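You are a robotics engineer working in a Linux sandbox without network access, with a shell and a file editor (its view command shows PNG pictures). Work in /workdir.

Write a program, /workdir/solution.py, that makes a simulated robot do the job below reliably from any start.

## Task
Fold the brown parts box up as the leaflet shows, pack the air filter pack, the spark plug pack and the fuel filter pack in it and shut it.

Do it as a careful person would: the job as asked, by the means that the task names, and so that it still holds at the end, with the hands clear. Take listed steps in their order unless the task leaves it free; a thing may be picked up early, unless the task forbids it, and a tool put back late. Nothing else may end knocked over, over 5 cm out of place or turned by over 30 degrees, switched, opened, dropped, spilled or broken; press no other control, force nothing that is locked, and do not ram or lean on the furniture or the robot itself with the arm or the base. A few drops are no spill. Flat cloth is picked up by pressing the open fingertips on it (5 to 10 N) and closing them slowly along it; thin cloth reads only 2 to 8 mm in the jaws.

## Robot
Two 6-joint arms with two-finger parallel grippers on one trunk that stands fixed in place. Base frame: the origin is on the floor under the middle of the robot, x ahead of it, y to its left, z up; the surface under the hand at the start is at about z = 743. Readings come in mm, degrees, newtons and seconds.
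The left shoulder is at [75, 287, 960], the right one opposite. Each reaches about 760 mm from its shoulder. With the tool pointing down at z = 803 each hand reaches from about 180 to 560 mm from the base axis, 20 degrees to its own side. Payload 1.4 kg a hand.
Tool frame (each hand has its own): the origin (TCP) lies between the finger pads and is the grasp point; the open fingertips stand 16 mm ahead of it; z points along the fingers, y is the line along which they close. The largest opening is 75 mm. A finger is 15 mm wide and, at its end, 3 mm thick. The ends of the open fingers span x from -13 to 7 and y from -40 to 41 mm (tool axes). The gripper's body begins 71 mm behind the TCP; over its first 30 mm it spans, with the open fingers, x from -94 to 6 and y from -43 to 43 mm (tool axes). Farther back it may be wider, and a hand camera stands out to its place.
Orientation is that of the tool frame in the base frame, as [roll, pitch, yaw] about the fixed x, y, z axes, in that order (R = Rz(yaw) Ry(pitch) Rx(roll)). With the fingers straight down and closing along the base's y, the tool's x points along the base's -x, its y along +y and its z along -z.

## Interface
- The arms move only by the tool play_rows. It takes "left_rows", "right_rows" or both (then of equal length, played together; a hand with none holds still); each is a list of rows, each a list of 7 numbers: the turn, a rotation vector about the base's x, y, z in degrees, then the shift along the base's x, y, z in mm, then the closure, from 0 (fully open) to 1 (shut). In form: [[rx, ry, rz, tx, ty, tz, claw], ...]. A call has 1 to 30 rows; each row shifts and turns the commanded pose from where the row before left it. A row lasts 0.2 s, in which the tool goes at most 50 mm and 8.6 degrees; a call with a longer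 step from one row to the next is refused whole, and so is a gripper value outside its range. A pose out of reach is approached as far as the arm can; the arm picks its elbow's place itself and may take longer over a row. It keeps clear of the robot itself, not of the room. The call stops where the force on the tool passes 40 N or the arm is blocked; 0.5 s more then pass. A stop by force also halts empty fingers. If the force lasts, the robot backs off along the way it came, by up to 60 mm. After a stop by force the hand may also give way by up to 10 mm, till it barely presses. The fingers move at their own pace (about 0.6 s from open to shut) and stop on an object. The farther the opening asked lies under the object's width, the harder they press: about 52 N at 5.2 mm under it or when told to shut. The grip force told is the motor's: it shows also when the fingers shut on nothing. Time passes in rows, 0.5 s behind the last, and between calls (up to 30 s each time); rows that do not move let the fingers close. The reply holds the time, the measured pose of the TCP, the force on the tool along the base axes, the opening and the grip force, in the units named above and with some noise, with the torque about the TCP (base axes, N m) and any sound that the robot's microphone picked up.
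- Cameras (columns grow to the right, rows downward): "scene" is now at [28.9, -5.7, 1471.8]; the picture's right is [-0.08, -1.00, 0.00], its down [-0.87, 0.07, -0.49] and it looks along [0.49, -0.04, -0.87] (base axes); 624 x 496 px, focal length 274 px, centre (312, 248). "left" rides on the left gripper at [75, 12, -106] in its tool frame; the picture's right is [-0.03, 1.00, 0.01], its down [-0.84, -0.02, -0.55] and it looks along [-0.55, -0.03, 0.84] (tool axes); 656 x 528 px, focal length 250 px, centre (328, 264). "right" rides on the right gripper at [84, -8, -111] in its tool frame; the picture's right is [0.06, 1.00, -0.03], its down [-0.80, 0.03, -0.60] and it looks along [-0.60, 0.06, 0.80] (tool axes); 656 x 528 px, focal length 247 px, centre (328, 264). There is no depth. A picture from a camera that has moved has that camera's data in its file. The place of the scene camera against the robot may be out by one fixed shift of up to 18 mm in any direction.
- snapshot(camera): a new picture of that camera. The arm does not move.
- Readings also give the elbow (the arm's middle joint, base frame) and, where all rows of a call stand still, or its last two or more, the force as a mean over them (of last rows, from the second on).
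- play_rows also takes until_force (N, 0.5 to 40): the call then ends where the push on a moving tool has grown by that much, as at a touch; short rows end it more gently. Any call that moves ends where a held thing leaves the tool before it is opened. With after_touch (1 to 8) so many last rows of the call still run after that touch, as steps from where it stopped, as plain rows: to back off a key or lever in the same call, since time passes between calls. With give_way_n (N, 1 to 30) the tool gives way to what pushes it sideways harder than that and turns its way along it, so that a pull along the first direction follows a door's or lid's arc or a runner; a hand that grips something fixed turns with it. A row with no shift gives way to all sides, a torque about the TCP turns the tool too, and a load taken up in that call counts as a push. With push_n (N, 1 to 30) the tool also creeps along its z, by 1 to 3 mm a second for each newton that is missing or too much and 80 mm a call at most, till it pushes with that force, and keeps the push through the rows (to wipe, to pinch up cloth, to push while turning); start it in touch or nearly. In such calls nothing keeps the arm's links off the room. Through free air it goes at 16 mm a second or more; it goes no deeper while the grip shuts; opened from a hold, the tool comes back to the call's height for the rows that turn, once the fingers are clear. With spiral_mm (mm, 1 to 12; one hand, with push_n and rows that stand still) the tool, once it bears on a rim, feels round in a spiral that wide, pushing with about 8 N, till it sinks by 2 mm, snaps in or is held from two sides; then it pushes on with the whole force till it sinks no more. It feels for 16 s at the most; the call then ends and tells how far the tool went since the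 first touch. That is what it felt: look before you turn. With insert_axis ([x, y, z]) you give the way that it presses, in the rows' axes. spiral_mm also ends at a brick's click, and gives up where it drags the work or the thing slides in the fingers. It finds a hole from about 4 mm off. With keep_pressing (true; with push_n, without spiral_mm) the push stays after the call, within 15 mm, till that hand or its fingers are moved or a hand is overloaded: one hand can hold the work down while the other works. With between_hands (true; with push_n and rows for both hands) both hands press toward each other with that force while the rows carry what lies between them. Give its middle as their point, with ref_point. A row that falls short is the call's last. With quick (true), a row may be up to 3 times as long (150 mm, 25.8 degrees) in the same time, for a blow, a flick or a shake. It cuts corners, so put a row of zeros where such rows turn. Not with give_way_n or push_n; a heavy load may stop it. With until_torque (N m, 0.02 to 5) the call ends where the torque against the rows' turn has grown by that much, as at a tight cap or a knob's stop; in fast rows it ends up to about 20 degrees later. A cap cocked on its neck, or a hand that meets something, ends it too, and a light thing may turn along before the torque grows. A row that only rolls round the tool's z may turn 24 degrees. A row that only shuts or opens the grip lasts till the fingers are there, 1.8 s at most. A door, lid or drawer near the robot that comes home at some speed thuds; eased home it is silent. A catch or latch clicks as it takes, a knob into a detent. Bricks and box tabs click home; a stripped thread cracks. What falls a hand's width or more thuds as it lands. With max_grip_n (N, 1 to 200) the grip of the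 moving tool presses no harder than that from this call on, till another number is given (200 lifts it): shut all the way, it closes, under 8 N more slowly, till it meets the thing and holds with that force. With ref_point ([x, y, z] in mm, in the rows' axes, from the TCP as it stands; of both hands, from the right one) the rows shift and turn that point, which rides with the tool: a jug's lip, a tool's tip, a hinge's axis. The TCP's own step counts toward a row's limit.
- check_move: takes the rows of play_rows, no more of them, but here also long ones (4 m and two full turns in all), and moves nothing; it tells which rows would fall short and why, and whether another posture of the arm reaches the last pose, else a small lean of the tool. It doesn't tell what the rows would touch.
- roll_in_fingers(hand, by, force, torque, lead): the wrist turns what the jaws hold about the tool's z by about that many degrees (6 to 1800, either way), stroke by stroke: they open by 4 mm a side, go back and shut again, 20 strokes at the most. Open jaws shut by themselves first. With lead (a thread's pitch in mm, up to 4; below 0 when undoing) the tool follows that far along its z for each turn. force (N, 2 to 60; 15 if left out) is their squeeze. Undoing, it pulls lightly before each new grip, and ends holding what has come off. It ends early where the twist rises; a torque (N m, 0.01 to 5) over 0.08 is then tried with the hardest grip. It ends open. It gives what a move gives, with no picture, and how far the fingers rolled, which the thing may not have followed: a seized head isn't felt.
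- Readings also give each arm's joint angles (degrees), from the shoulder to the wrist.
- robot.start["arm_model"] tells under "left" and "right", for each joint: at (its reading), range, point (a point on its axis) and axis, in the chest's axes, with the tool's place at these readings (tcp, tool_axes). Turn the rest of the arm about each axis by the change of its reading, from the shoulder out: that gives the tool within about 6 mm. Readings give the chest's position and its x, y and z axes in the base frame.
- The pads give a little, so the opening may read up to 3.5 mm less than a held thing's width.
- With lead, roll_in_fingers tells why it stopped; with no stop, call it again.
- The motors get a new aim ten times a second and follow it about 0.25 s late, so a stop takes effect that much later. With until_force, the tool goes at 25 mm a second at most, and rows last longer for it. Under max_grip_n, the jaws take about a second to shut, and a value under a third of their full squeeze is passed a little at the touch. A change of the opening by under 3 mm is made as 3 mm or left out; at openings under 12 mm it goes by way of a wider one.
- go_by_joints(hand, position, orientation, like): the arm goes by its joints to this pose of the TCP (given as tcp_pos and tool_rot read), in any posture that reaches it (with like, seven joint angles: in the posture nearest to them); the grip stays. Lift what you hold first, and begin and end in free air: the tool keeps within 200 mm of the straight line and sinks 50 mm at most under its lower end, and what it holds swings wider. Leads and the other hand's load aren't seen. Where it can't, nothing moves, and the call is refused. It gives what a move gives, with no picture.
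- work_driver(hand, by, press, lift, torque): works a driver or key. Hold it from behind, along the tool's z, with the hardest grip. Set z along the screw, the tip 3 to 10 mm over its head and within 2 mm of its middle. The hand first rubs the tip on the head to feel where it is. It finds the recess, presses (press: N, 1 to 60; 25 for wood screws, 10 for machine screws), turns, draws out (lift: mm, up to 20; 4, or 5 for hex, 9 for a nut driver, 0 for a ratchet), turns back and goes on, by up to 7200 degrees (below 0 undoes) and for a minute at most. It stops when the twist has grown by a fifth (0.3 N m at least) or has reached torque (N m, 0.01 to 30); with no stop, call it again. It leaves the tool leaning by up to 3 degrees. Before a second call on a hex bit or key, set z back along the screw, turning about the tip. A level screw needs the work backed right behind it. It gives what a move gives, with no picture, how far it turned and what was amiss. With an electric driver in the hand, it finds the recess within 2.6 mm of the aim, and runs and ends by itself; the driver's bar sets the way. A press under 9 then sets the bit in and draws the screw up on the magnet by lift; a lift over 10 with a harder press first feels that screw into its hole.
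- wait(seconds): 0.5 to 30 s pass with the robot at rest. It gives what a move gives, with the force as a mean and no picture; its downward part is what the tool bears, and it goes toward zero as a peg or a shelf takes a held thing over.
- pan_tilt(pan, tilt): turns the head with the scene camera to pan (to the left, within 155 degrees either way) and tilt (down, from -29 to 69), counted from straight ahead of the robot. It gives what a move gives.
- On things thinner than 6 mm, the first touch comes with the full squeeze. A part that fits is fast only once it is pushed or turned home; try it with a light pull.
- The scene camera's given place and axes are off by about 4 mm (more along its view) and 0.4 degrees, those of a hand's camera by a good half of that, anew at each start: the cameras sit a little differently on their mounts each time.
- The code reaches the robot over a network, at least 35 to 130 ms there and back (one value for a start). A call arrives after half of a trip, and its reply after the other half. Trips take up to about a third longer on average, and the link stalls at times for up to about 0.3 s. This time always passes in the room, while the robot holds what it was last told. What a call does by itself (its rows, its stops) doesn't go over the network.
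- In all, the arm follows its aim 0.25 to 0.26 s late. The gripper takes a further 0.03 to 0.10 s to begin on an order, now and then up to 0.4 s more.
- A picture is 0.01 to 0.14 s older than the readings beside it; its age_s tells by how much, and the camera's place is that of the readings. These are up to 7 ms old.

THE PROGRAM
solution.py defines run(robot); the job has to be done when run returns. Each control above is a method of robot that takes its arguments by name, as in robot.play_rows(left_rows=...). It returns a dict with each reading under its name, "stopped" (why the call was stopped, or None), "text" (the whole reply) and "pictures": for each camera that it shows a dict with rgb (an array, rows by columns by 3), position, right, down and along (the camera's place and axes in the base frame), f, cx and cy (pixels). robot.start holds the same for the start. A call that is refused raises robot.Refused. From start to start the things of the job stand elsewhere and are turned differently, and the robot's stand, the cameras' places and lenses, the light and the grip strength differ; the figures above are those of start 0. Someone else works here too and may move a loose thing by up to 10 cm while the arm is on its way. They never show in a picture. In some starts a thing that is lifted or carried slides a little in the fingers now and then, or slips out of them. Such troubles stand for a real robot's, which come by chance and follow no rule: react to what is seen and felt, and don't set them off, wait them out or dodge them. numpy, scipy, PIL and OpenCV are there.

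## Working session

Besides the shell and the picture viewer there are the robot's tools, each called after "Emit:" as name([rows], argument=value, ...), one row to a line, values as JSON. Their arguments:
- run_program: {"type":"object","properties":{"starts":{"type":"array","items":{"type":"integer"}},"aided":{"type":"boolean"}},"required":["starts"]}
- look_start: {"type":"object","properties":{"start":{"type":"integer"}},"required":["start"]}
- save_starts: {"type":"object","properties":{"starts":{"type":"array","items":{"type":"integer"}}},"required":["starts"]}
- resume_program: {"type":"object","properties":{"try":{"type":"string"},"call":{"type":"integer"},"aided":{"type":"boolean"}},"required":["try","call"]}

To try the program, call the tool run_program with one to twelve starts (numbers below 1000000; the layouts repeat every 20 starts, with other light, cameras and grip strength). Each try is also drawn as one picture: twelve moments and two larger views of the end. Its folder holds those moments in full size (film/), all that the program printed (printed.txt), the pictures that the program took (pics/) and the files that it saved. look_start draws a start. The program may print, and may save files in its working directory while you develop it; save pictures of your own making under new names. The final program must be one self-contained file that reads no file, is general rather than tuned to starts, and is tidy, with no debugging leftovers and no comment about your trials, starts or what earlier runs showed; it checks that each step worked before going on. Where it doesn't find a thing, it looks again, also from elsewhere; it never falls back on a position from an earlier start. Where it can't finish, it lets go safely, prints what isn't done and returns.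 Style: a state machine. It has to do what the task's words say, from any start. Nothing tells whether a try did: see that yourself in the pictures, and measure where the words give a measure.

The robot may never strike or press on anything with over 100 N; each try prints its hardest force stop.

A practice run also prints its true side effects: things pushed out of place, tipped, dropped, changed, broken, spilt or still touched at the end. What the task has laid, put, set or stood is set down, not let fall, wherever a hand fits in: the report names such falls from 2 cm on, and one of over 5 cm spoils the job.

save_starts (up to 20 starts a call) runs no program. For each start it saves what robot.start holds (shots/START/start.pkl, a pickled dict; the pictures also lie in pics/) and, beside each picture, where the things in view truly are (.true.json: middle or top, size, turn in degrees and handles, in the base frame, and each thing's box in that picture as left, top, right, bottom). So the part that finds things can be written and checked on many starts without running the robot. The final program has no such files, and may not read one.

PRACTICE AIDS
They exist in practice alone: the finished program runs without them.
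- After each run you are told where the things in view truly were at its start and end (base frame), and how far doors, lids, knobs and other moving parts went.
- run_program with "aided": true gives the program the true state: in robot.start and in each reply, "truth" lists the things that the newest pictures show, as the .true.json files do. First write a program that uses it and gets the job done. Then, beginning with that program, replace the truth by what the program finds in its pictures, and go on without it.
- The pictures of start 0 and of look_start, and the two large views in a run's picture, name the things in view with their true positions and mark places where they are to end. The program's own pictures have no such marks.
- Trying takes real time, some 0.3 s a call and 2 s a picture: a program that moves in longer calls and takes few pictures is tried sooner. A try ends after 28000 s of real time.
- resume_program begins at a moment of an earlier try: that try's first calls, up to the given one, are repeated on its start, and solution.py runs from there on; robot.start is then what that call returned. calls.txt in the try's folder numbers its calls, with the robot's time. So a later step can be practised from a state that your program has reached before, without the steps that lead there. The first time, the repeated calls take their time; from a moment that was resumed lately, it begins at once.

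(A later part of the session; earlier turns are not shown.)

```bash
cd /workdir && ls && wc -l src/*.py
```

```text
build.py
dry.py
ed.py
f.sh
k.pkl
p.sh
pics
pr.sh
q.sh
runs
shots
solution.py
src
src_bak055
src_bak068
start0
tmp
   240 src/arm.py
    84 src/dev.py
    16 src/exp.py
    44 src/exp1.py
    10 src/exp2.py
   106 src/find.py
   343 src/fold.py
   465 src/job.py
    69 src/job0.py
   465 src/job1.py
   102 src/kin.py
   227 src/main.py
    53 src/model.py
   190 src/pack.py
   415 src/view.py
   360 src/work.py
    44 src/x.py
  3233 total
```

```bash
cd /workdir && cat src/fold.py
```

```text
# ---- Folding ----

FRONT_WALL = np.array([0, -78.0, 28.0])
PIN = 27.0           # force with which a finger pins the card
PRIED = 10.0         # angle from which a fingertip fits under a panel


def sign_of(name):
    return {"+": 1, "-": -1}.get(name[-1], 0)


def lid_lifting(a):
    return Stance(hand_frame(0, (0, -38)), (0, -1, 0), np.interp(a, (10, 50, 90), (197, 190, 172)), 0.0)


def lid_closing(a):
    return Stance(hand_frame(0, (0, -36)), (0, -1, 0), min(116, 53 / np.sin(np.radians(max(a, 1)))), np.interp(a, (5, 25), (0, OPENING)))


class Folder(Workplace):
    """The folding moves."""

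    def pry(self, name, hand, along, tilt=36.0):
        """Gives a flat panel its first set: one finger pins its parent while the other lifts its edge, briskly, before that creeps off."""
        crease, arm = Crease(name, self.angles, along), self.arm[hand]
        spot = crease.origin + crease.out * (panel_length(name) / 2 + 34.5 - OPENING) + UP * THICK / 2

        def R(a):
            return hand_frame(0, crease.out[:2] * a) @ DOWN @ upright

        def pin(a, width, down, lift, **more):
            way = self.way(spot, R(a), open_finger(R(0), -crease.out, width), -UP * down, **more)
            way.also = (self.flip @ open_finger(R(0), crease.out, width), self.box[:3, :3] @ crease.tangent(a) * lift)
            return way

        for lean in range(0, 19, 3):
            upright = self.across(hand, 0, lean) if sign_of(name) else hand_frame(0, (lean, 0))
            if arm.solve_anew(pose([6, 0, 0]) @ pin(-2.5, OPENING, 0, 0).T) is not None:
                break
        finger = open_finger(R(0), -crease.out)
        self.hover(hand, spot, R(0), finger, claw=0.0)
        self.sight_box(hand)
        for rows, outer, grip in ((5, 6, 20), (5, 6, 20), (3, 10, 24), (5, 10, 20), (2, 10, 24), (5, 6, 20)):
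            self.rig.move(hand, [self.way(spot + UP * 9, R(-2.5), finger), pin(-2.5, OPENING, 0, 0, rows=3)])
            self.rig.move(hand, [pin(-2.5, OPENING, PIN - 2 - outer, -4 - outer, rows=3)])
            self.rig.move(hand, [pin(-2.5, OPENING - 10, PIN + 6 - outer, -outer, claw=0.4, rows=n) for n in (1, 6)], max_grip_n=grip)
            note("pry", lean, arm.width, end="")
            steps = [pin(a, arm.width - a ** 2 / 200, PIN, min(a, 5.0), exact=False) for a in np.linspace(0, tilt, rows + 1)]
            self.rig.play({hand: [self.rig.track(hand, [step])[-1] for step in steps]}, quick=rows < 5)
            note("", arm.width, end="")
            self.rig.move(hand, [pin(tilt - 4, OPENING, PIN - 5, 2, claw=0.0, exact=False), pin(5, OPENING, 10, 0, exact=False), pin(5, OPENING, 0, 0),
                                 self.way(spot + UP * 40, R(0), finger, exact=False), Way(rows=1)], max_grip_n=200)
            self.sight_panel(hand, name)
            note(" saw", round(self.angles[name]), end=" ")
            note.truth(self, hand)
            if self.angles[name] >= PRIED:
                return self.rise(hand)
        raise Trouble(f"the edge of the panel {name} does not stay up")

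    def on_arc(self, crease, stance, angle, force=0.0, behind=5.0, wider=0.0, **more):
        s = stance(angle)
        push = crease.tangent(angle - behind) * force - crease.radial(angle - behind) * s.press
        return self.way(crease.point(angle, s.radius + wider) + UP * s.lift, s.R, s.finger, push, 1 - s.width / OPENING, **more)

    def crank(self, hand, crease, stance, stop, force=1.5, most=16.0, stride=16.0):
        """Pushes a panel round its crease, with as much force as it asks for; gives the angle reached and the force."""
        angle, wider = crease.polar(self.tip(hand, stance(0).finger))[0], 0.0
        for _ in range(36):
            aim = min(angle + stride, stop + 4)
            s = stance(aim)
            self.rig.move(hand, [self.on_arc(crease, stance, aim, force, max(5.0, 0.6 * (aim - angle)), wider, rows=2)])
            angle, radius = crease.polar(self.tip(hand, s.finger))
            wider = float(np.clip(wider + 0.6 * (s.radius - 2 - radius), 0, 14 * (s.press == 0)))
            note("%.0f/%.0f/%.0f" % (angle, force, radius - s.radius), end="")
            if angle > stop - 2 or force >= most:
                break
            force = float(np.clip(force + np.clip(0.15 * (aim - angle - 3), -1.5, 2.0), 0.0, most))
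        note()
        return angle, force

    def overfold(self, name, hand, along, stop, most):
        """Folds a pried panel over its parent and lets it spring back."""
        crease, length, s = Crease(name, self.angles, along), panel_length(name), sign_of(name)

        def stance(a):
            radius, press = length - 11 * np.sin(np.radians(np.clip(a + 10, 0, 90))), np.interp(a, (25, 60), (3, 0))
            if s == 0:
                return Stance(hand_frame(0, (0, -np.interp(a, (60, 150), (36, 20)))), -crease.out, radius, 0.0, press)
            R = self.across(hand, -s * np.interp(a, (40, 100), (10, 7)), np.interp(a, (40, 120), (18, 28)))
            return Stance(R, crease.out, radius, OPENING, press)

        outset, edge = stance(0), crease.point(0, length * np.cos(np.radians(self.angles[name])))
        self.hover(hand, edge + crease.out * 14, outset.R, outset.finger, 1 - outset.width / OPENING)
        self.sight_panel(hand, name)
        self.rig.move(hand, [self.way(edge + crease.out * 14 + UP * 6, outset.R, outset.finger, exact=False),
                             self.way(edge + crease.out * 8, outset.R, outset.finger, rows=2, exact=False),
                             self.way(edge, outset.R, outset.finger, -crease.out * 3, rows=3, exact=False)])
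        angle, force = self.crank(hand, crease, stance, stop, 2.0, most)
        note.truth(self, hand)
        self.rig.move(hand, [self.on_arc(crease, stance, a, min(force, 6) * max(0, a - 80) / 100) for a in np.arange(angle - 8, 60, -10)])
        self.rise(hand)
        if force < 1:
            self.angles[name] = 6.0
            raise Trouble(f"the finger has missed the panel {name}")
        self.angles[name] = set_of(min(angle + 10, 176))
        if angle < stop - 18:
            self.angles[name] = min(self.angles[name], 45.0)
            raise Trouble(f"the panel {name} has stuck at {angle:.0f} degrees")

    def fold_side(self, name):
        s = sign_of(name)
        hand, holder = (self.fore, self.aft)[::s]
        self.park(hand)
        self.hold(holder, (-45 * s, 40 * s), self.across(holder, 15 if s > 0 else -8, 35), PIN)
        self.overfold(name, hand, -55 * s, 158.0 if s > 0 else 148.0, 16.0)
        self.angles.update({"fear" + name[-1]: -12.0, "bear" + name[-1]: -12.0})
        self.spread(name, hand, 112)
        self.park(hand)
        self.let_go(holder)

    def spread(self, side, hand, reach):
        """Leans a side outward a little, so that its ears swing clear of the floor."""
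        s, y = sign_of(side), 55 * self.end(hand)
        R = self.across(hand, 10 * s, 26)
        self.hover(hand, np.array([68 * s, y, 38]), R, claw=1.0)
        self.rig.move(hand, [self.way((x * s, y, z), R, step=10, rows=2) for x, z in ((68, 38), (reach, 150 - reach), (reach, 150 - reach), (88, 40), (88, 70))])
        self.angles[side] = 73.0

    def fold_ear(self, name, hand, stop):
        """Leads an ear round by its lower edge, far enough that it stays square to its side, and stands that side up."""
        s, e, side = sign_of(name), self.end(hand), "side" + name[-1]
        crease = Crease(name, {side: 90}, s * (96.5 + 11))

        def stance(a):
            R = self.across(hand, -s * np.interp(a, (50, 120), (9, 0)), 26)
            return Stance(R, (s, 0, 0), np.interp(a, (20, 90, 160), (48, 35, 40)), lift=np.interp(a, (10, 80, 150), (0, 8, 3)))

        outset = stance(0)
        self.hover(hand, crease.point(-70, outset.radius), outset.R, outset.finger, claw=0.0, height=65)
        self.sight_box(hand, loose=(side, name))
        self.rig.move(hand, [self.on_arc(crease, stance, a, step=20, exact=False) for a in (-70, -55, -40)])
        angle, _ = self.crank(hand, crease, stance, stop, 1.0, 6.0)
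        note.truth(self, hand)
        self.angles[name] = set_of(angle + 10)
        R = self.across(hand, 3 * s, 26)
        nudge = ((122, 100, 25), (122, 62, 30), (95, 62, 30), (104, 62, 30), (106, 62, 70))
        self.rig.move(hand, [self.on_arc(crease, stance, a) for a in (135, 115, 95, 70, 45, 15) if a < angle]
                      + [self.way((s * x, e * y, z), R, outset.finger, step=15) for x, y, z in nudge])
        self.angles[side] = 86.0
        self.rise(hand)
        if angle < stop - 25:
            self.spread(side, hand, 118)
            raise Trouble(f"the ear {name} has stuck at {angle:.0f} degrees")
        self.confirm(hand, name)

    def raise_front(self):
        """Scoops the inner wall into the jaws, lifts the front wall by it and moves the grip down past the wall's narrow top."""
        hand, wall, inner = self.fore, Crease("front", {}), Crease("inner", self.angles)
        front, rim = self.angles["front"], self.angles["rim"]

        def scooping(a):
            return Stance(hand_frame(0, (0, 36)), (0, -1, 0), np.interp(a, (0, 50), (50, 41)), 40.0, np.interp(a, (25, 50), (2, 0)))

        def pinched(front, depth, force=0.0, **more):
            slope = max(front, 54)
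            p = apply(panel_poses({"front": front, "inner": slope - front})["inner"], [0, depth - 193.5, 0])
            return self.way(p, hand_frame(0, (0, 90 - slope)), push=wall.tangent(front) * force, **more)

        outset, edge = scooping(0), inner.point(self.angles["inner"], 52) - UP * 16
        edge[2] = max(edge[2], 0)
        self.hover(hand, edge - (0, 16, 0), outset.R, outset.finger, 1 - outset.width / OPENING)
        self.sight_panel(hand, "inner")
        self.rig.move(hand, [self.way(edge - (0, 16, -2), outset.R, outset.finger), self.way(edge + (0, 6, 0), outset.R, outset.finger, (0, 2, 0), rows=3)])
        self.crank(hand, inner, scooping, 52 - front - rim, 1.0, 8.0, 12.0)
        self.rig.move(hand, [pinched(front, 38, claw=0.75, step=10), Way(claw=1.0), Way(rows=3)], max_grip_n=200)
        note("pinch", self.arm[hand].width, self.tip(hand), end="")
        note.truth(self, hand)
        if self.arm[hand].width < 1:
            raise Trouble("the inner wall is not between the fingers")
        self.rig.move(hand, [pinched(a, 38, 4.5, rows=2) for a in np.linspace(front, 90, 7)[1:]])
        note("carried", self.arm[hand].width, np.array(wall.polar(self.tip(hand), 0)), end="")
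        note.truth(self, hand)
        self.rig.move(hand, [pinched(75, 38, 2.0), pinched(60, 38), pinched(48, 38), Way(claw=0.25), Way(rows=4), pinched(48, 64, step=10), Way(rows=2)])
        note("slid", self.arm[hand].width, np.array(wall.polar(self.tip(hand), 0)), end="")
        note.truth(self, hand)
        self.angles.update(front=48.0, inner=20.0)

    def crease_rim(self):
        """Folds the wall's top over a fingertip; the jaws hold the weaker crease beside it straight."""
        hand, wall = self.fore, Crease("front", {})

        def pinched(front, rim, **more):
            return self.way(wall.point(front, np.interp(rim, (50, 90), (49, 52)), 0), hand_frame(0, (0, 90 - front - rim)), **more)

        self.rig.move(hand, [pinched(50, 4), Way(claw=1.0, rows=4), Way(rows=3)])
        note("pinch", self.arm[hand].width, np.array(wall.polar(self.tip(hand), 0)), end="")
        note.truth(self, hand)
        force, angle = 5.0, 50.0
        for front, rim in [(45, 15), (40, 30), (35, 45), (30, 60), (25, 75), (20, 88)] + [(16, 100)] * 5:
            self.rig.move(hand, [pinched(front, rim, push=-wall.tangent(angle) * force, rows=3)])
            angle = wall.polar(self.tip(hand), 0)[0]
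            note("rim", rim, round(force), self.arm[hand].width, np.array(wall.polar(self.tip(hand), 0)), end="")
            note.truth(self, hand)
            force = float(np.clip(force + np.clip(0.3 * (angle - front), -3, 4), 0, 24))
            if rim + front - angle > 94:
                break
        if self.arm[hand].width < 1:
            raise Trouble("the top of the front wall has slipped out of the fingers")
        self.rig.move(hand, [pinched(40, 55), Way(claw=0.6, rows=3), self.way(wall.point(40, 53) + (0, 15, 75), hand_frame())])
        self.angles.update(front=40.0, rim=47.0, inner=15.0)

    def roll_front(self):
        """Rolls the inner wall down over the ears with one finger while the other stands the front wall up."""
        hand, roll = self.fore, Crease("rim", {"front": 90})
        roll.origin = roll.origin + (0, 3.5, 2.5)

        def rolling(a):
            lean = np.interp(a, (90, 160), (28, 0))
            return Stance(hand_frame(0, (0, lean)), (0, 1, 0), 43, (roll.point(a, 43)[1] + 83.5) / np.cos(np.radians(lean)))

        R = hand_frame(0, (0, 34))
        self.hover(hand, np.array([0, -150, 72.0]), R, open_finger(R, (0, 1, 0), 60), 0.2)
        for y, z, width, push in ((-150, 72, 60, (0, 0, 0)), (-115, 73, 60, (0, 1, 0)), (-90, 70, 60, (0, 2, -1)), (-68, 62, 54, (0, 2.5, -2)), (-44, 55, 47, (0, 3, -3))):
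            self.rig.move(hand, [self.way((0, y, z), R, open_finger(R, (0, 1, 0), width), push, 1 - width / OPENING, step=8)])
            note("roll", y, self.tip(hand, open_finger(R, (0, 1, 0), width)), end="")
            note.truth(self, hand)
        force = 4
        self.rig.move(hand, [self.way(roll.point(a, 43), rolling(a).R, rolling(a).finger, -UP * force, 1 - rolling(a).width / OPENING, rows=3)
                             for a in (115, 130, 145)], max_grip_n=25)
        self.rig.move(hand, [self.way((0, -70, 9), hand_frame(), push=-UP * 3, rows=3)])
        for grip in (25, 35, 200):
            self.rig.move(hand, [self.way((0, -77, 10), hand_frame(), claw=1.0, rows=2), Way(rows=5)], max_grip_n=grip)
            note("pinch", self.arm[hand].width, self.tip(hand))
        note.truth(self, hand)
        if not 4 < self.arm[hand].width < 14 or self.tip(hand)[2] > 30:
            raise Trouble("the front wall is not rolled up between the fingers")
        self.angles.update(dict.fromkeys(("front", "rim", "inner", "fear+", "fear-", "side+", "side-"), 90.0))

    def latch_front(self):
        """Rocks the pinched front wall until both its tabs have clicked into their slots."""
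        hand = self.fore
        p = np.array([0, -77.0, max(14.0, self.tip(hand)[2])])
        for lean, down, grip in ((0, 20, 200), (-6, 20, 200), (-12, 20, 200), (-12, 20, 25), (-17, 22, 25)):
            if self.rig.clicks >= 2:
                break
            way = self.way(p, hand_frame(0, (0, lean)), claw=1.0, push=-UP * down, rows=3)
            self.rig.move(hand, [way, way], max_grip_n=grip)
            note("latch", lean, self.arm[hand].width, self.tip(hand), self.rig.clicks)
        self.rig.move(hand, [self.way(p, hand_frame(), push=-UP * 8, rows=3), Way(claw=0.5, push=-UP * 4, rows=3), Way(rows=2)], max_grip_n=200)
        self.rise(hand)

    def press_down(self, hand, p, R, force):
        """Presses the shut fingers on a point; gives the height at which they come to rest."""
        self.rig.move(hand, [self.way(p + UP * 25, R), self.way(p, R, step=6), self.way(p, R, push=-UP * force, rows=3), self.way(p, R, push=-UP * force, rows=2)])
        height = self.tip(hand)[2]
        note("press", self.tip(hand))
        self.let_go(hand)
        return height

    def clamp(self):
        """Holds the tray by its front wall."""
        hand = self.fore
        self.hover(hand, FRONT_WALL, hand_frame(), claw=0.55, height=55)
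        self.sight_box(hand)
        self.rig.move(hand, [self.way(FRONT_WALL, hand_frame(), step=15), Way(claw=1.0, rows=4), Way(rows=3),
                             self.way(FRONT_WALL, hand_frame(0, (0, -3)), push=-UP * 15)], max_grip_n=200)
        note("wall", self.arm[hand].width)
        if not 4 < self.arm[hand].width < 14:
            raise Trouble("the front wall is not between the fingers")

    def unclamp(self):
        self.rig.move(self.fore, [self.way(FRONT_WALL, hand_frame()), Way(claw=0.55, rows=3), self.way(FRONT_WALL + UP * 55, hand_frame())])

    def fold_lid_panel(self, name):
        s = sign_of(name)
        self.park(self.aft)
        self.hold(self.fore, (-40 * s, 160 if s else 170), self.across(self.fore, 5 + 8 * s, 32))
        self.overfold(name, self.aft, 255 * abs(s), 176.0 if s else 120.0, 9.0)
        self.let_go(self.fore)

    def lift_lid(self):
        """Gives the back wall its first set by lifting the lid at its flap."""
        hand, back = self.aft, Crease("back", {})
        grasp = Crease("flap", {}).point(self.angles["flap"], 24, 0)

        def carried(a, lean=None, **more):
            return self.way(back.point(a, 206.5, 0), hand_frame(0, (0, min(a, 12) if lean is None else lean)), np.array([0, 0, 24.0]), **more)

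        self.hover(hand, grasp, hand_frame(), claw=0.25)
        self.rig.move(hand, [self.way((*grasp[:2], 8), hand_frame()), carried(0, claw=1.0, rows=4), Way(rows=9)], max_grip_n=15)
        note("flap", self.arm[hand].width)
        self.rig.move(hand, [carried(a) for a in range(4, 53, 4)])
        held = self.arm[hand].width > 1
        note("flap", self.arm[hand].width)
        note.truth(self, self.fore)
        self.rig.move(hand, [carried(a) for a in range(46, 19, -6)] + [carried(18, 0), carried(18, 0, claw=0.6, rows=3)])
        self.rig.move(hand, [self.way((0, 255, 155), hand_frame())], max_grip_n=200)
        if not held:
            raise Trouble("the flap has slipped out of the fingers")
        self.angles["back"] = 18.0

    def raise_back(self):
        """Folds the back wall up with a finger under the lid, and leaves that finger there."""
        hand, back, lid, R = self.aft, Crease("back", {}), Crease("lid", {"back": 90}), lid_lifting(0).R
        self.fly(hand, self.leaning(hand, self.way((0, 330, 150), R).T), 1.0)
        self.rig.move(hand, [self.way((0, 310, 8), R, exact=False), self.on_arc(back, lid_lifting, 2, rows=3)])
        self.crank(hand, back, lid_lifting, 95, 0.5, 5.0, 6.0)
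        self.crank(hand, lid, lid_closing, max(24, self.angles["lid"] + 10), 1.5, 6.0, 7.0)
        note.truth(self, self.fore)
        self.rig.move(hand, [self.on_arc(back, lid_lifting, a) for a in (90, 80, 70, 60)])
        self.angles.update(back=52.0, lid=max(12.0, self.angles["lid"]))

    def swing_lid(self):
        """Swings the lid over; the front hand then takes it between its fingers and tucks the flap in."""
        hand, guide = self.aft, self.fore
        back, lid = Crease("back", {}), Crease("lid", {"back": 90})
        slope = hand_frame(0, (0, 45))

        def fork(a, radius, width, lean):
            R = hand_frame(0, (0, lean))
            return lid.point(a, radius), R, open_finger(R, (0, 1, 0), width), 1 - width / OPENING

        self.rig.move(guide, [self.way((0, -100, 75), slope, claw=1.0), self.way((0, -95, 46), slope), self.way((0, -85.5, 45), slope, rows=2)])
        self.rig.move(hand, [self.on_arc(back, lid_lifting, a, 0.5) for a in range(65, 100, 5)]
                      + [self.on_arc(lid, lid_closing, a, 1.5) for a in range(18, 63, 4)])
        note.truth(self, guide)
        p, R, finger, claw = fork(44, 140, OPENING, 12)
        self.rig.move(guide, [self.way((0, -125, 55), slope), self.way((0, -130, 175), R), self.way(p + UP * 15, R, finger, claw=claw, rows=3)])
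        lag = self.steer(guide, [fork(a, 140, OPENING, 8) for a in (56, 64, 67, 67)])
        self.rig.move(hand, [self.way((0, 85, 38), lid_closing(0).R, claw=1.0, rows=6)])
        lag = self.steer(guide, [fork(66, 141, 48, 8), fork(66, 130, 46, 12), fork(66, 118, 44, 18)] + [fork(65, r, 44, 20) for r in (109, 103, 103)], lag)
        note("lag", lag)
        note.truth(self, guide)
        lag = self.steer(guide, [fork(a, 103, 44, 20) for a in (70, 74, 77, 78)], lag)
        note("lag", lag)
        note.truth(self, guide)
        self.steer(guide, [fork(79, 109, 60, 16), fork(79, 113, OPENING, 10)], lag * UP)
        note.truth(self, guide)
        self.let_go(hand)
        self.let_go(guide)
        self.angles.update(back=87, lid=84, flap=90)
```

```bash
cd /workdir && cat src/work.py
```

```text
# ---- The workplace ----

BENCH_Z = 742.0
SAFE = 120.0         # fingertip height over the card at which the hands travel
PARKED = (250, 420, 970)
DRAG_FLEX = 3.0      # how far a dragged fingertip trails its readings
WORK_POSES = [(396, -85, 0)] + [(x, y, yaw) for x in range(380, 409, 4) for y in range(-125, -44, 10) for yaw in range(-6, 7, 2)]
FAR_STANDS = ((-45, (15, 10), (0, (10, 100), 170)), (-10, (25, 0), (40, (-110, 200), 120)))
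NEAR_STANDS = ((-45, (15, 10), (0, (10, 100), 150)), (-90, (0, 10), (100, (-80, 80), 70)),
               (0, (10, 0), (-30, (-110, 140), 80)), (-90, (0, 25), (-100, (-30, 30), 60)))


def hand_frame(yaw=0.0, lean=(0.0, 0.0)):
    """Tool orientation: turned by yaw about the vertical, then its fingers swung toward +x and +y by lean."""
    return rot([lean[1], -lean[0], 0]) @ rz(yaw) @ DOWN


def open_finger(R, toward, opening=OPENING):
    """Tip of the open finger that lies toward this direction."""
    return np.array([3.0, np.sign(R[:, 1] @ toward) * opening / 2, 16.0])


def set_of(angle):
    """The angle to which a crease springs back from a fold."""
    return max(0.0, 0.54 * (angle - 9))


def panel_length(name):
    """How far a panel reaches from its crease."""
    _, point, away, outline = PANELS[name]
    return float(((np.array(outline) - point) @ away).max())


class Crease:
    """Polar coordinates about a panel's crease, in the box frame."""

    def __init__(self, name, angles, along=0.0):
        parent, point, away, _ = PANELS[name]
        T = panel_poses(angles)[parent]
        self.origin = apply(T, [*(np.array(point) + along * np.abs(away[::-1])), 0])
        self.out, self.up = T[:3, :3] @ [*away, 0], T[:3, 2]

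    def radial(self, angle):
        return self.out * np.cos(np.radians(angle)) + self.up * np.sin(np.radians(angle))

    def tangent(self, angle):
        return self.radial(angle + 90)

    def point(self, angle, radius, off=THICK / 2):
        """A point on the panel's outer face."""
        return self.origin + radius * self.radial(angle) - off * self.tangent(angle)

    def polar(self, p, off=THICK / 2):
        a, b = (p - self.origin) @ self.out, (p - self.origin) @ self.up
        radius = np.hypot(a, b)
        return (np.degrees(np.arctan2(b, a) + off / radius) + 90) % 360 - 90, radius


class Stance:
    """How a hand stands to a panel that it pushes with the finger lying toward the given direction."""

    def __init__(self, R, toward, radius, width=OPENING, press=0.0, lift=0.0):
        self.R, self.radius, self.width, self.press, self.lift = R, radius, width, press, lift
        self.finger = open_finger(R, toward, width)


class Workplace:
    """The two hands at the box. The box frame has x away from the robot and y toward the lid."""

    def __init__(self, robot):
        self.rig = Rig(robot)
        self.arm = self.rig.arm
        self.scene_fix = np.zeros(6)
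        self.bench = None
        self.box = pose([0, 0, BENCH_Z])
        self.angles = dict.fromkeys(NAMES[1:], 0.0)
        self.flip = np.eye(3)            # mirrors the tool where the box frame is a mirrored one
        self.fore, self.aft = "right", "left"

    def set_box(self, place):
        mirrored = np.cos(np.radians(place[3])) < 0
        self.box = flat_pose(place) @ np.diag([-1.0 if mirrored else 1.0, 1, 1, 1])
        self.flip = np.diag([1.0, -1.0 if mirrored else 1.0, 1.0])
        self.fore, self.aft = ("left", "right") if mirrored else ("right", "left")

    @staticmethod
    def place_of(box):
        return np.r_[box[:3, 3], np.degrees(np.arctan2(-box[0, 1], box[1, 1]))]

    def before_robot(self, x, y, yaw):
        """A box frame before the robot, with y and yaw counted toward the lid's side."""
        return np.diag([1.0, self.flip[1, 1], 1, 1]) @ flat_pose([x, y, self.box[2, 3], yaw])

    def other(self, hand):
        return self.aft if hand == self.fore else self.fore

    def end(self, hand):
        """The way along the box's y that this hand's shoulder lies."""
        return -1 if hand == self.fore else 1

    def across(self, hand, lean_x=0.0, lean_in=0.0):
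        """Orientation with the jaws across the box and the camera toward the hand's shoulder."""
        return hand_frame(-90 * self.end(hand), (lean_x, -lean_in * self.end(hand)))

    def way(self, p, R, local=TIP, push=None, claw=None, frame=None, **more):
        """A way point given in the box frame."""
        B = self.box if frame is None else frame
        A, local = B[:3, :3], self.flip @ local
        return Way(tool_at(apply(B, p), A @ R @ self.flip, local), claw, None if push is None else A @ push, local, **more)

    def tip(self, hand, local=TIP):
        return apply(inv(self.box) @ self.arm[hand].true_pose(), self.flip @ local)

    # Moving about

    def leaning(self, hand, T):
        """The pose, leaned as far as it takes to reach it."""
        arm = self.arm[hand]
        return next((P for P in arm.leans(T, TIP, 40) if arm.solve_anew(P) is not None), T)

    def rise(self, hand, height=SAFE):
        T = self.arm[hand].goal()
        lack = self.box[2, 3] + height - apply(T, TIP)[2]
        if lack > 1:
            self.rig.move(hand, [Way(T), Way(self.leaning(hand, pose(UP * lack) @ T), exact=False)])

    def fly(self, hand, T, claw=None):
        q = self.arm[hand].solve_anew(T)
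        if q is None:
            raise Trouble(f"the {hand} hand cannot reach {np.round(T[:3, 3])}")
        if not self.rig.play({hand: self.rig.joint_track(hand, q, claw)}) and self.rig.stopped:
            raise Trouble(f"the {hand} hand was stopped on its way: {self.rig.stopped}")
        self.arm[hand].trim()

    def hover(self, hand, p, R, local=TIP, claw=None, height=40.0, safe=SAFE):
        """Takes the hand up, over and down to stand above a point."""
        self.rise(hand, safe)
        self.fly(hand, self.leaning(hand, self.way([p[0], p[1], max(safe, p[2] + height)], R, local).T), claw)
        self.rig.move(hand, [self.way(p + UP * height, R, local, exact=False), Way(rows=1)])

    def park(self, *hands, claw=None, safe=SAFE, spot=PARKED):
        tracks = {}
        for hand in hands:
            arm = self.arm[hand]
            q = arm.solve_anew(pose(np.multiply(spot, (1, arm.side, 1)), DOWN))
            if np.abs(q - arm.q).max() > 4 or claw not in (None, arm.claw):
                self.rise(hand, safe)
                tracks[hand] = self.rig.joint_track(hand, q, claw)
        if tracks and self.rig.play(tracks):
            for hand in tracks:
                self.arm[hand].trim()

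    def hold(self, hand, xy, R, force=25.0):
        """Presses the shut fingers on a flat panel."""
        p = np.array([*xy, THICK / 2])
        self.hover(hand, p, R, claw=1.0, height=45.0)
        for share in (1.0, 0.8, 0.6):
            if self.rig.move(hand, [self.way(p + UP * 6, R), self.way(p - UP * 2, R, rows=2), self.way(p, R, push=-UP * force * share)]):
                break
        note("hold", hand, self.tip(hand) - p, self.arm[hand].force)
        if not -28 < self.tip(hand)[2] < 10:
            raise Trouble("the holding finger does not rest on the card")

    def let_go(self, hand):
        """Eases a press off and lifts the hand a little."""
        T = self.arm[hand].goal()
        self.rig.move(hand, [Way(T), Way(pose(UP * 30) @ T, step=6, exact=False)])

    def withdraw(self, hand):
        """Lets go of whatever the hand presses or pinches and takes it clear."""
        arm = self.arm[hand]
        if self.tip(hand)[2] < SAFE + 60:
            self.rig.move(hand, [Way(arm.true_pose(), exact=False), Way(claw=max(0.0, 1 - (arm.width + 20) / OPENING)), Way(rows=3)], max_grip_n=200)
            self.let_go(hand)
        self.park(hand)

    def steer(self, hand, steps, lag=np.zeros(3)):
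        """Takes a fingertip through (point, orientation, fingertip, closure) steps, making up for how far it yields."""
        for p, R, local, claw in steps:
            self.rig.move(hand, [self.way(p + lag, R, local, claw=claw, step=10, rows=2)])
            lag = np.clip(lag + 0.8 * (p - self.tip(hand, local)), -15, 15)
        return lag

    # Looking

    def look(self, camera):
        view = self.rig.look(camera)
        view.fix, view.bench = self.scene_fix, self.bench
        for hand in set(HANDS) - {camera}:
            view.hide(self.arm[hand])
        return view

    def look_around(self):
        """Pictures of the head camera, one way after the other, and then again with the hands elsewhere."""
        for spot in (PARKED, (300, 170, 1010)):
            self.park(*HANDS, spot=spot)
            for pan, tilt in ((0, 62), (35, 62), (-35, 62), (0, 48), (70, 62), (-70, 62)):
                self.rig.take(self.rig.robot.pan_tilt(pan=pan, tilt=tilt))
                yield self.look("scene")

    def fit(self, view, slid, loose, guess):
        """Fits the box's place, the hand's errors and the loose fold angles to a picture; gives the share that fits, and these."""
        base, start = view.arm.base_offset if view.arm else np.zeros(6), {**self.angles, **guess}

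        def model(x):
            angles = {**start, **{n: start[n] + d for n, d in zip(loose, x[9:])}}
            return self.box @ pose([x[0], x[1], 0], rz(x[2])), base + x[3:9], angles

        def poses(x):
            box, offset, angles = model(x)
            return inv(view.camera(offset)) @ box @ stacked_poses(angles)

        sigma = np.r_[slid, slid, slid / 2.5, 2 * WANDER_SIGMA, [8.0] * len(loose)]
        x = np.zeros(len(sigma))
        for reach in ((24, 16, 10, 5, 3) if view.arm else (9, 6, 4, 3, 3))[0 if slid > 4 else 2:]:
            matches, sought = match_edges(view, poses(x), reach)
            x, e = gauss_newton(lambda x: misses(view, poses(x), matches), x, 0, sigma, max(0.6, reach / 5))
        return (np.abs(e) < 1.2).sum() / max(sought, 40), *model(x)

    def locate(self, view, slid=3.0, loose=(), guesses=({},)):
        """Takes over the best fit from some first guesses, if it is good; gives its share."""
        share, box, offset, angles = max((self.fit(view, slid, loose, guess) for guess in guesses), key=lambda fit: fit[0])
        note("locate", view.name, round(share, 2), (inv(self.box) @ box)[:2, 3], {n: round(angles[n]) for n in loose})
        if share > 0.45:
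            self.box, self.angles = box, angles
            if view.arm:
                view.arm.offset = offset
        return share

    def sight_box(self, hand, slid=3.0, loose=(), guesses=({},)):
        """Makes sure of the box's place just before a hand works on it."""
        view, unsure = self.look(hand), [name for name, angle in self.angles.items() if 0 < angle < 45 or name in loose]
        share = self.locate(view, slid, loose, guesses)
        if share < 0.55 and max(share, self.locate(view, 8.0, unsure, guesses)) < 0.35:
            raise Trouble("the box is not where it was")

    def sight_panel(self, hand, name):
        """The same, together with the angle of a panel that may or may not have stayed up."""
        self.sight_box(hand, 5.0, [name], [{name: 2.0}, {name: max(20.0, self.angles[name])}])

    def judge(self, view, ranges):
        """The fold angles, out of a range for each of some panels, that fit a picture best."""
        choices = [dict(zip(ranges, angles)) for angles in itertools.product(*ranges.values())]
        shapes = [{**self.angles, **choice} for choice in choices]
        to_camera, panels = inv(view.camera()) @ self.box, [NAMES.index(name) for name in ranges]
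        edges = np.array([edge_evidence(view, to_camera @ stacked_poses(shape), panels) for shape in shapes])
        best = choices[np.argmax(0.15 * edges - 100 * region_costs(view, self.box, shapes))]
        note("judge", view.name, best)
        return best

    def confirm(self, hand, name):
        """Looks, if need be a second time from elsewhere, whether a panel has stayed where it was folded to."""
        for again in (False, True):
            if again:
                self.rise(hand, SAFE + 60)
            view = self.look(hand)
            self.locate(view)
            seen = self.judge(view, {name: range(-45 * ("ear" in name), 121, 5)})[name]
            if seen > self.angles[name] - 25:
                return
        self.angles[name] = seen
        raise Trouble(f"the panel {name} stands at only {seen} degrees")

    def find_box(self):
        """Finds the box with the head camera; gives the picture."""
        for view in self.look_around():
            found, share = find_blank(view, self.box[2, 3], self.angles)
            note("blank", found, share)
            if share > 0.25:
                known = self.box
                self.set_box(found)
                if self.bench is None and Survey(self.arm, found, self.scene_fix).add(view) or self.bench and self.locate(view, 7.0) > 0.45:
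                    return view
                self.set_box(self.place_of(known))
        raise Trouble("the box is not to be seen")

    def calibrate(self, view, frame, stands):
        """Finds the hands' and cameras' errors from pictures of the flat blank, beginning with the head camera's."""
        survey = Survey(self.arm, self.place_of(self.box), self.scene_fix)
        survey.add(view)
        for hand in (self.aft, self.fore):
            e, seen = self.end(hand), 0
            for yaw, lean, (x, y, z) in stands:
                self.fly(hand, self.leaning(hand, self.way((x, y[e > 0], z), hand_frame(yaw * e, (lean[0], -lean[1] * e)), frame=frame).T), 0.0)
                self.rig.rest()
                seen += survey.add(self.look(hand))
            self.park(hand)
            note("calibrate", hand, seen, self.arm[hand].offset, self.arm[hand].mount, survey.place)
            if seen < len(stands) / 2:
                raise Trouble(f"the {hand} camera does not see the box where it was")
        self.scene_fix = survey.scene
        self.set_box(survey.place)

    # Sliding the card

    def choose_work_pose(self):
        """The pose in both hands' reach at which the bench bears the box, nothing is in the way and no edge to be pried lies on the bench's edge."""
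        pried = np.array([[-149.5, -20, 0], [-137.5, 235, 0], [-25, -193.5, 0], [0, 333.5, 0]])
        borne = np.array([[-80, -20, 0], [-70, 235, 0], [-15, -125, 0], [0, 265, 0]])
        swept = np.vstack([OUTLINE[::6] + 15 * OUTWARD[::6], [[130, 400, 0], [130, -270, 0], [60, 400, 0]]])

        def cost(place):
            B = self.before_robot(*place)
            return (np.linalg.norm((np.array(place) - WORK_POSES[0]) * [1, 0.3, 2]) + 1.5 * np.maximum(0, 20 - abs(self.bench.depth(apply(B, pried)) - 5)).sum()
                    + 6 * max(0, 16 - self.bench.depth(apply(B, borne)).min()) + 3 * max(0, 12 - self.bench.room(apply(B, swept)).min()))

        return self.before_robot(*min(WORK_POSES, key=cost))

    def on_the_way(self, goal, t):
        """The box frame part way to a goal, turning about the blank's middle."""
        middle = pose([0, 70, 0])
        return self.box @ middle @ between(np.eye(4), inv(self.box @ middle) @ goal @ middle, t) @ inv(middle)

    def drag_spot(self, hand, frames):
        """A spot on the card and an orientation with which this hand can follow it through the frames."""
        level = self.before_robot(0, 0, 0)
        rows = (255, 220, 190) if hand == self.aft else (-165, -110, -45)
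        places = [(x, y) for x in (0, -60, 60, -115) for y in rows if abs(x) < 90 or y > -130]
        for lean in (5, 20, -12, 32):
            for x, y in [(0, max(rows[1], -10))] if any(self.angles.values()) else places:
                R, spots = self.across(hand, lean, 15), np.array([apply(B, [x, y, THICK / 2]) for B in frames])
                ways = [self.way(apply(inv(level), p) + d, R, frame=level) for p in spots for d in ((20, -20 * self.end(hand), 0), (-25, 0, 45))]
                if self.bench.depth(spots).min() > 20 and all(self.arm[hand].solve_anew(w.T) is not None for w in ways):
                    return (x, y), self.box[:3, :3].T @ level[:3, :3] @ R
        return None

    def slide(self, goal, hands=HANDS):
        """Drags the card toward a new pose under pressing fingertips; the one with the shorter way presses less, or it would brake."""
        for part in (1.0, 0.5, 0.25):
            grips = {hand: self.drag_spot(hand, [self.on_the_way(goal, t * part) for t in (0, 0.5, 1)]) for hand in hands}
            if all(grips.values()):
                break
        else:
            raise Trouble("the flat box lies out of reach")
        spots = {hand: np.array([*grips[hand][0], THICK / 2]) for hand in hands}

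        def spot(hand, t):
            return apply(inv(self.box) @ self.on_the_way(goal, t * part), spots[hand])

        length = {hand: np.linalg.norm(spot(hand, 1) - spots[hand]) for hand in hands}
        heading = {hand: (spot(hand, 1) - spots[hand]) / max(length[hand], 8.0) for hand in hands}
        force = {hand: 4 + 9 * length[hand] / max(length.values()) for hand in hands}
        drag = {hand: 0.4 * force[hand] * heading[hand] for hand in hands}
        note("slide", part, [g[0] for g in grips.values()])
        for hand in hands:
            self.hold(hand, *grips[hand], force[hand])
            spots[hand] = self.tip(hand) * LEVEL + UP * THICK / 2
        legs = int(max(length.values()) / 40) + 1
        for shares in np.split(np.linspace(0, 1, 4 * legs + 1)[1:], legs) + [(1, 1)] * 3:
            self.rig.play({hand: self.rig.track(hand, [self.way(spot(hand, t), grips[hand][1], push=drag[hand] - UP * force[hand], exact=False)
                                                       for t in shares]) for hand in hands})
            for hand in hands:
                drag[hand] += 0.12 * (spot(hand, shares[-1]) + DRAG_FLEX * heading[hand] - self.tip(hand)) * LEVEL
                drag[hand] /= max(1.0, np.linalg.norm(drag[hand]) / (0.9 * force[hand]))
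        note("slid", *[(heading[h] * length[h])[:2] for h in hands], *[d[:2] for d in drag.values()], *[(spot(h, 1) - self.tip(h))[:2] for h in hands], *[self.arm[h].force for h in hands])
        for hand in hands:
            p, R = self.tip(hand) * LEVEL + UP * THICK / 2, grips[hand][1]
            self.rig.move(hand, [self.way(p, R, push=-UP * force[hand], rows=2, exact=False), self.way(p, R), self.way(p + UP * 45, R, exact=False)])
```

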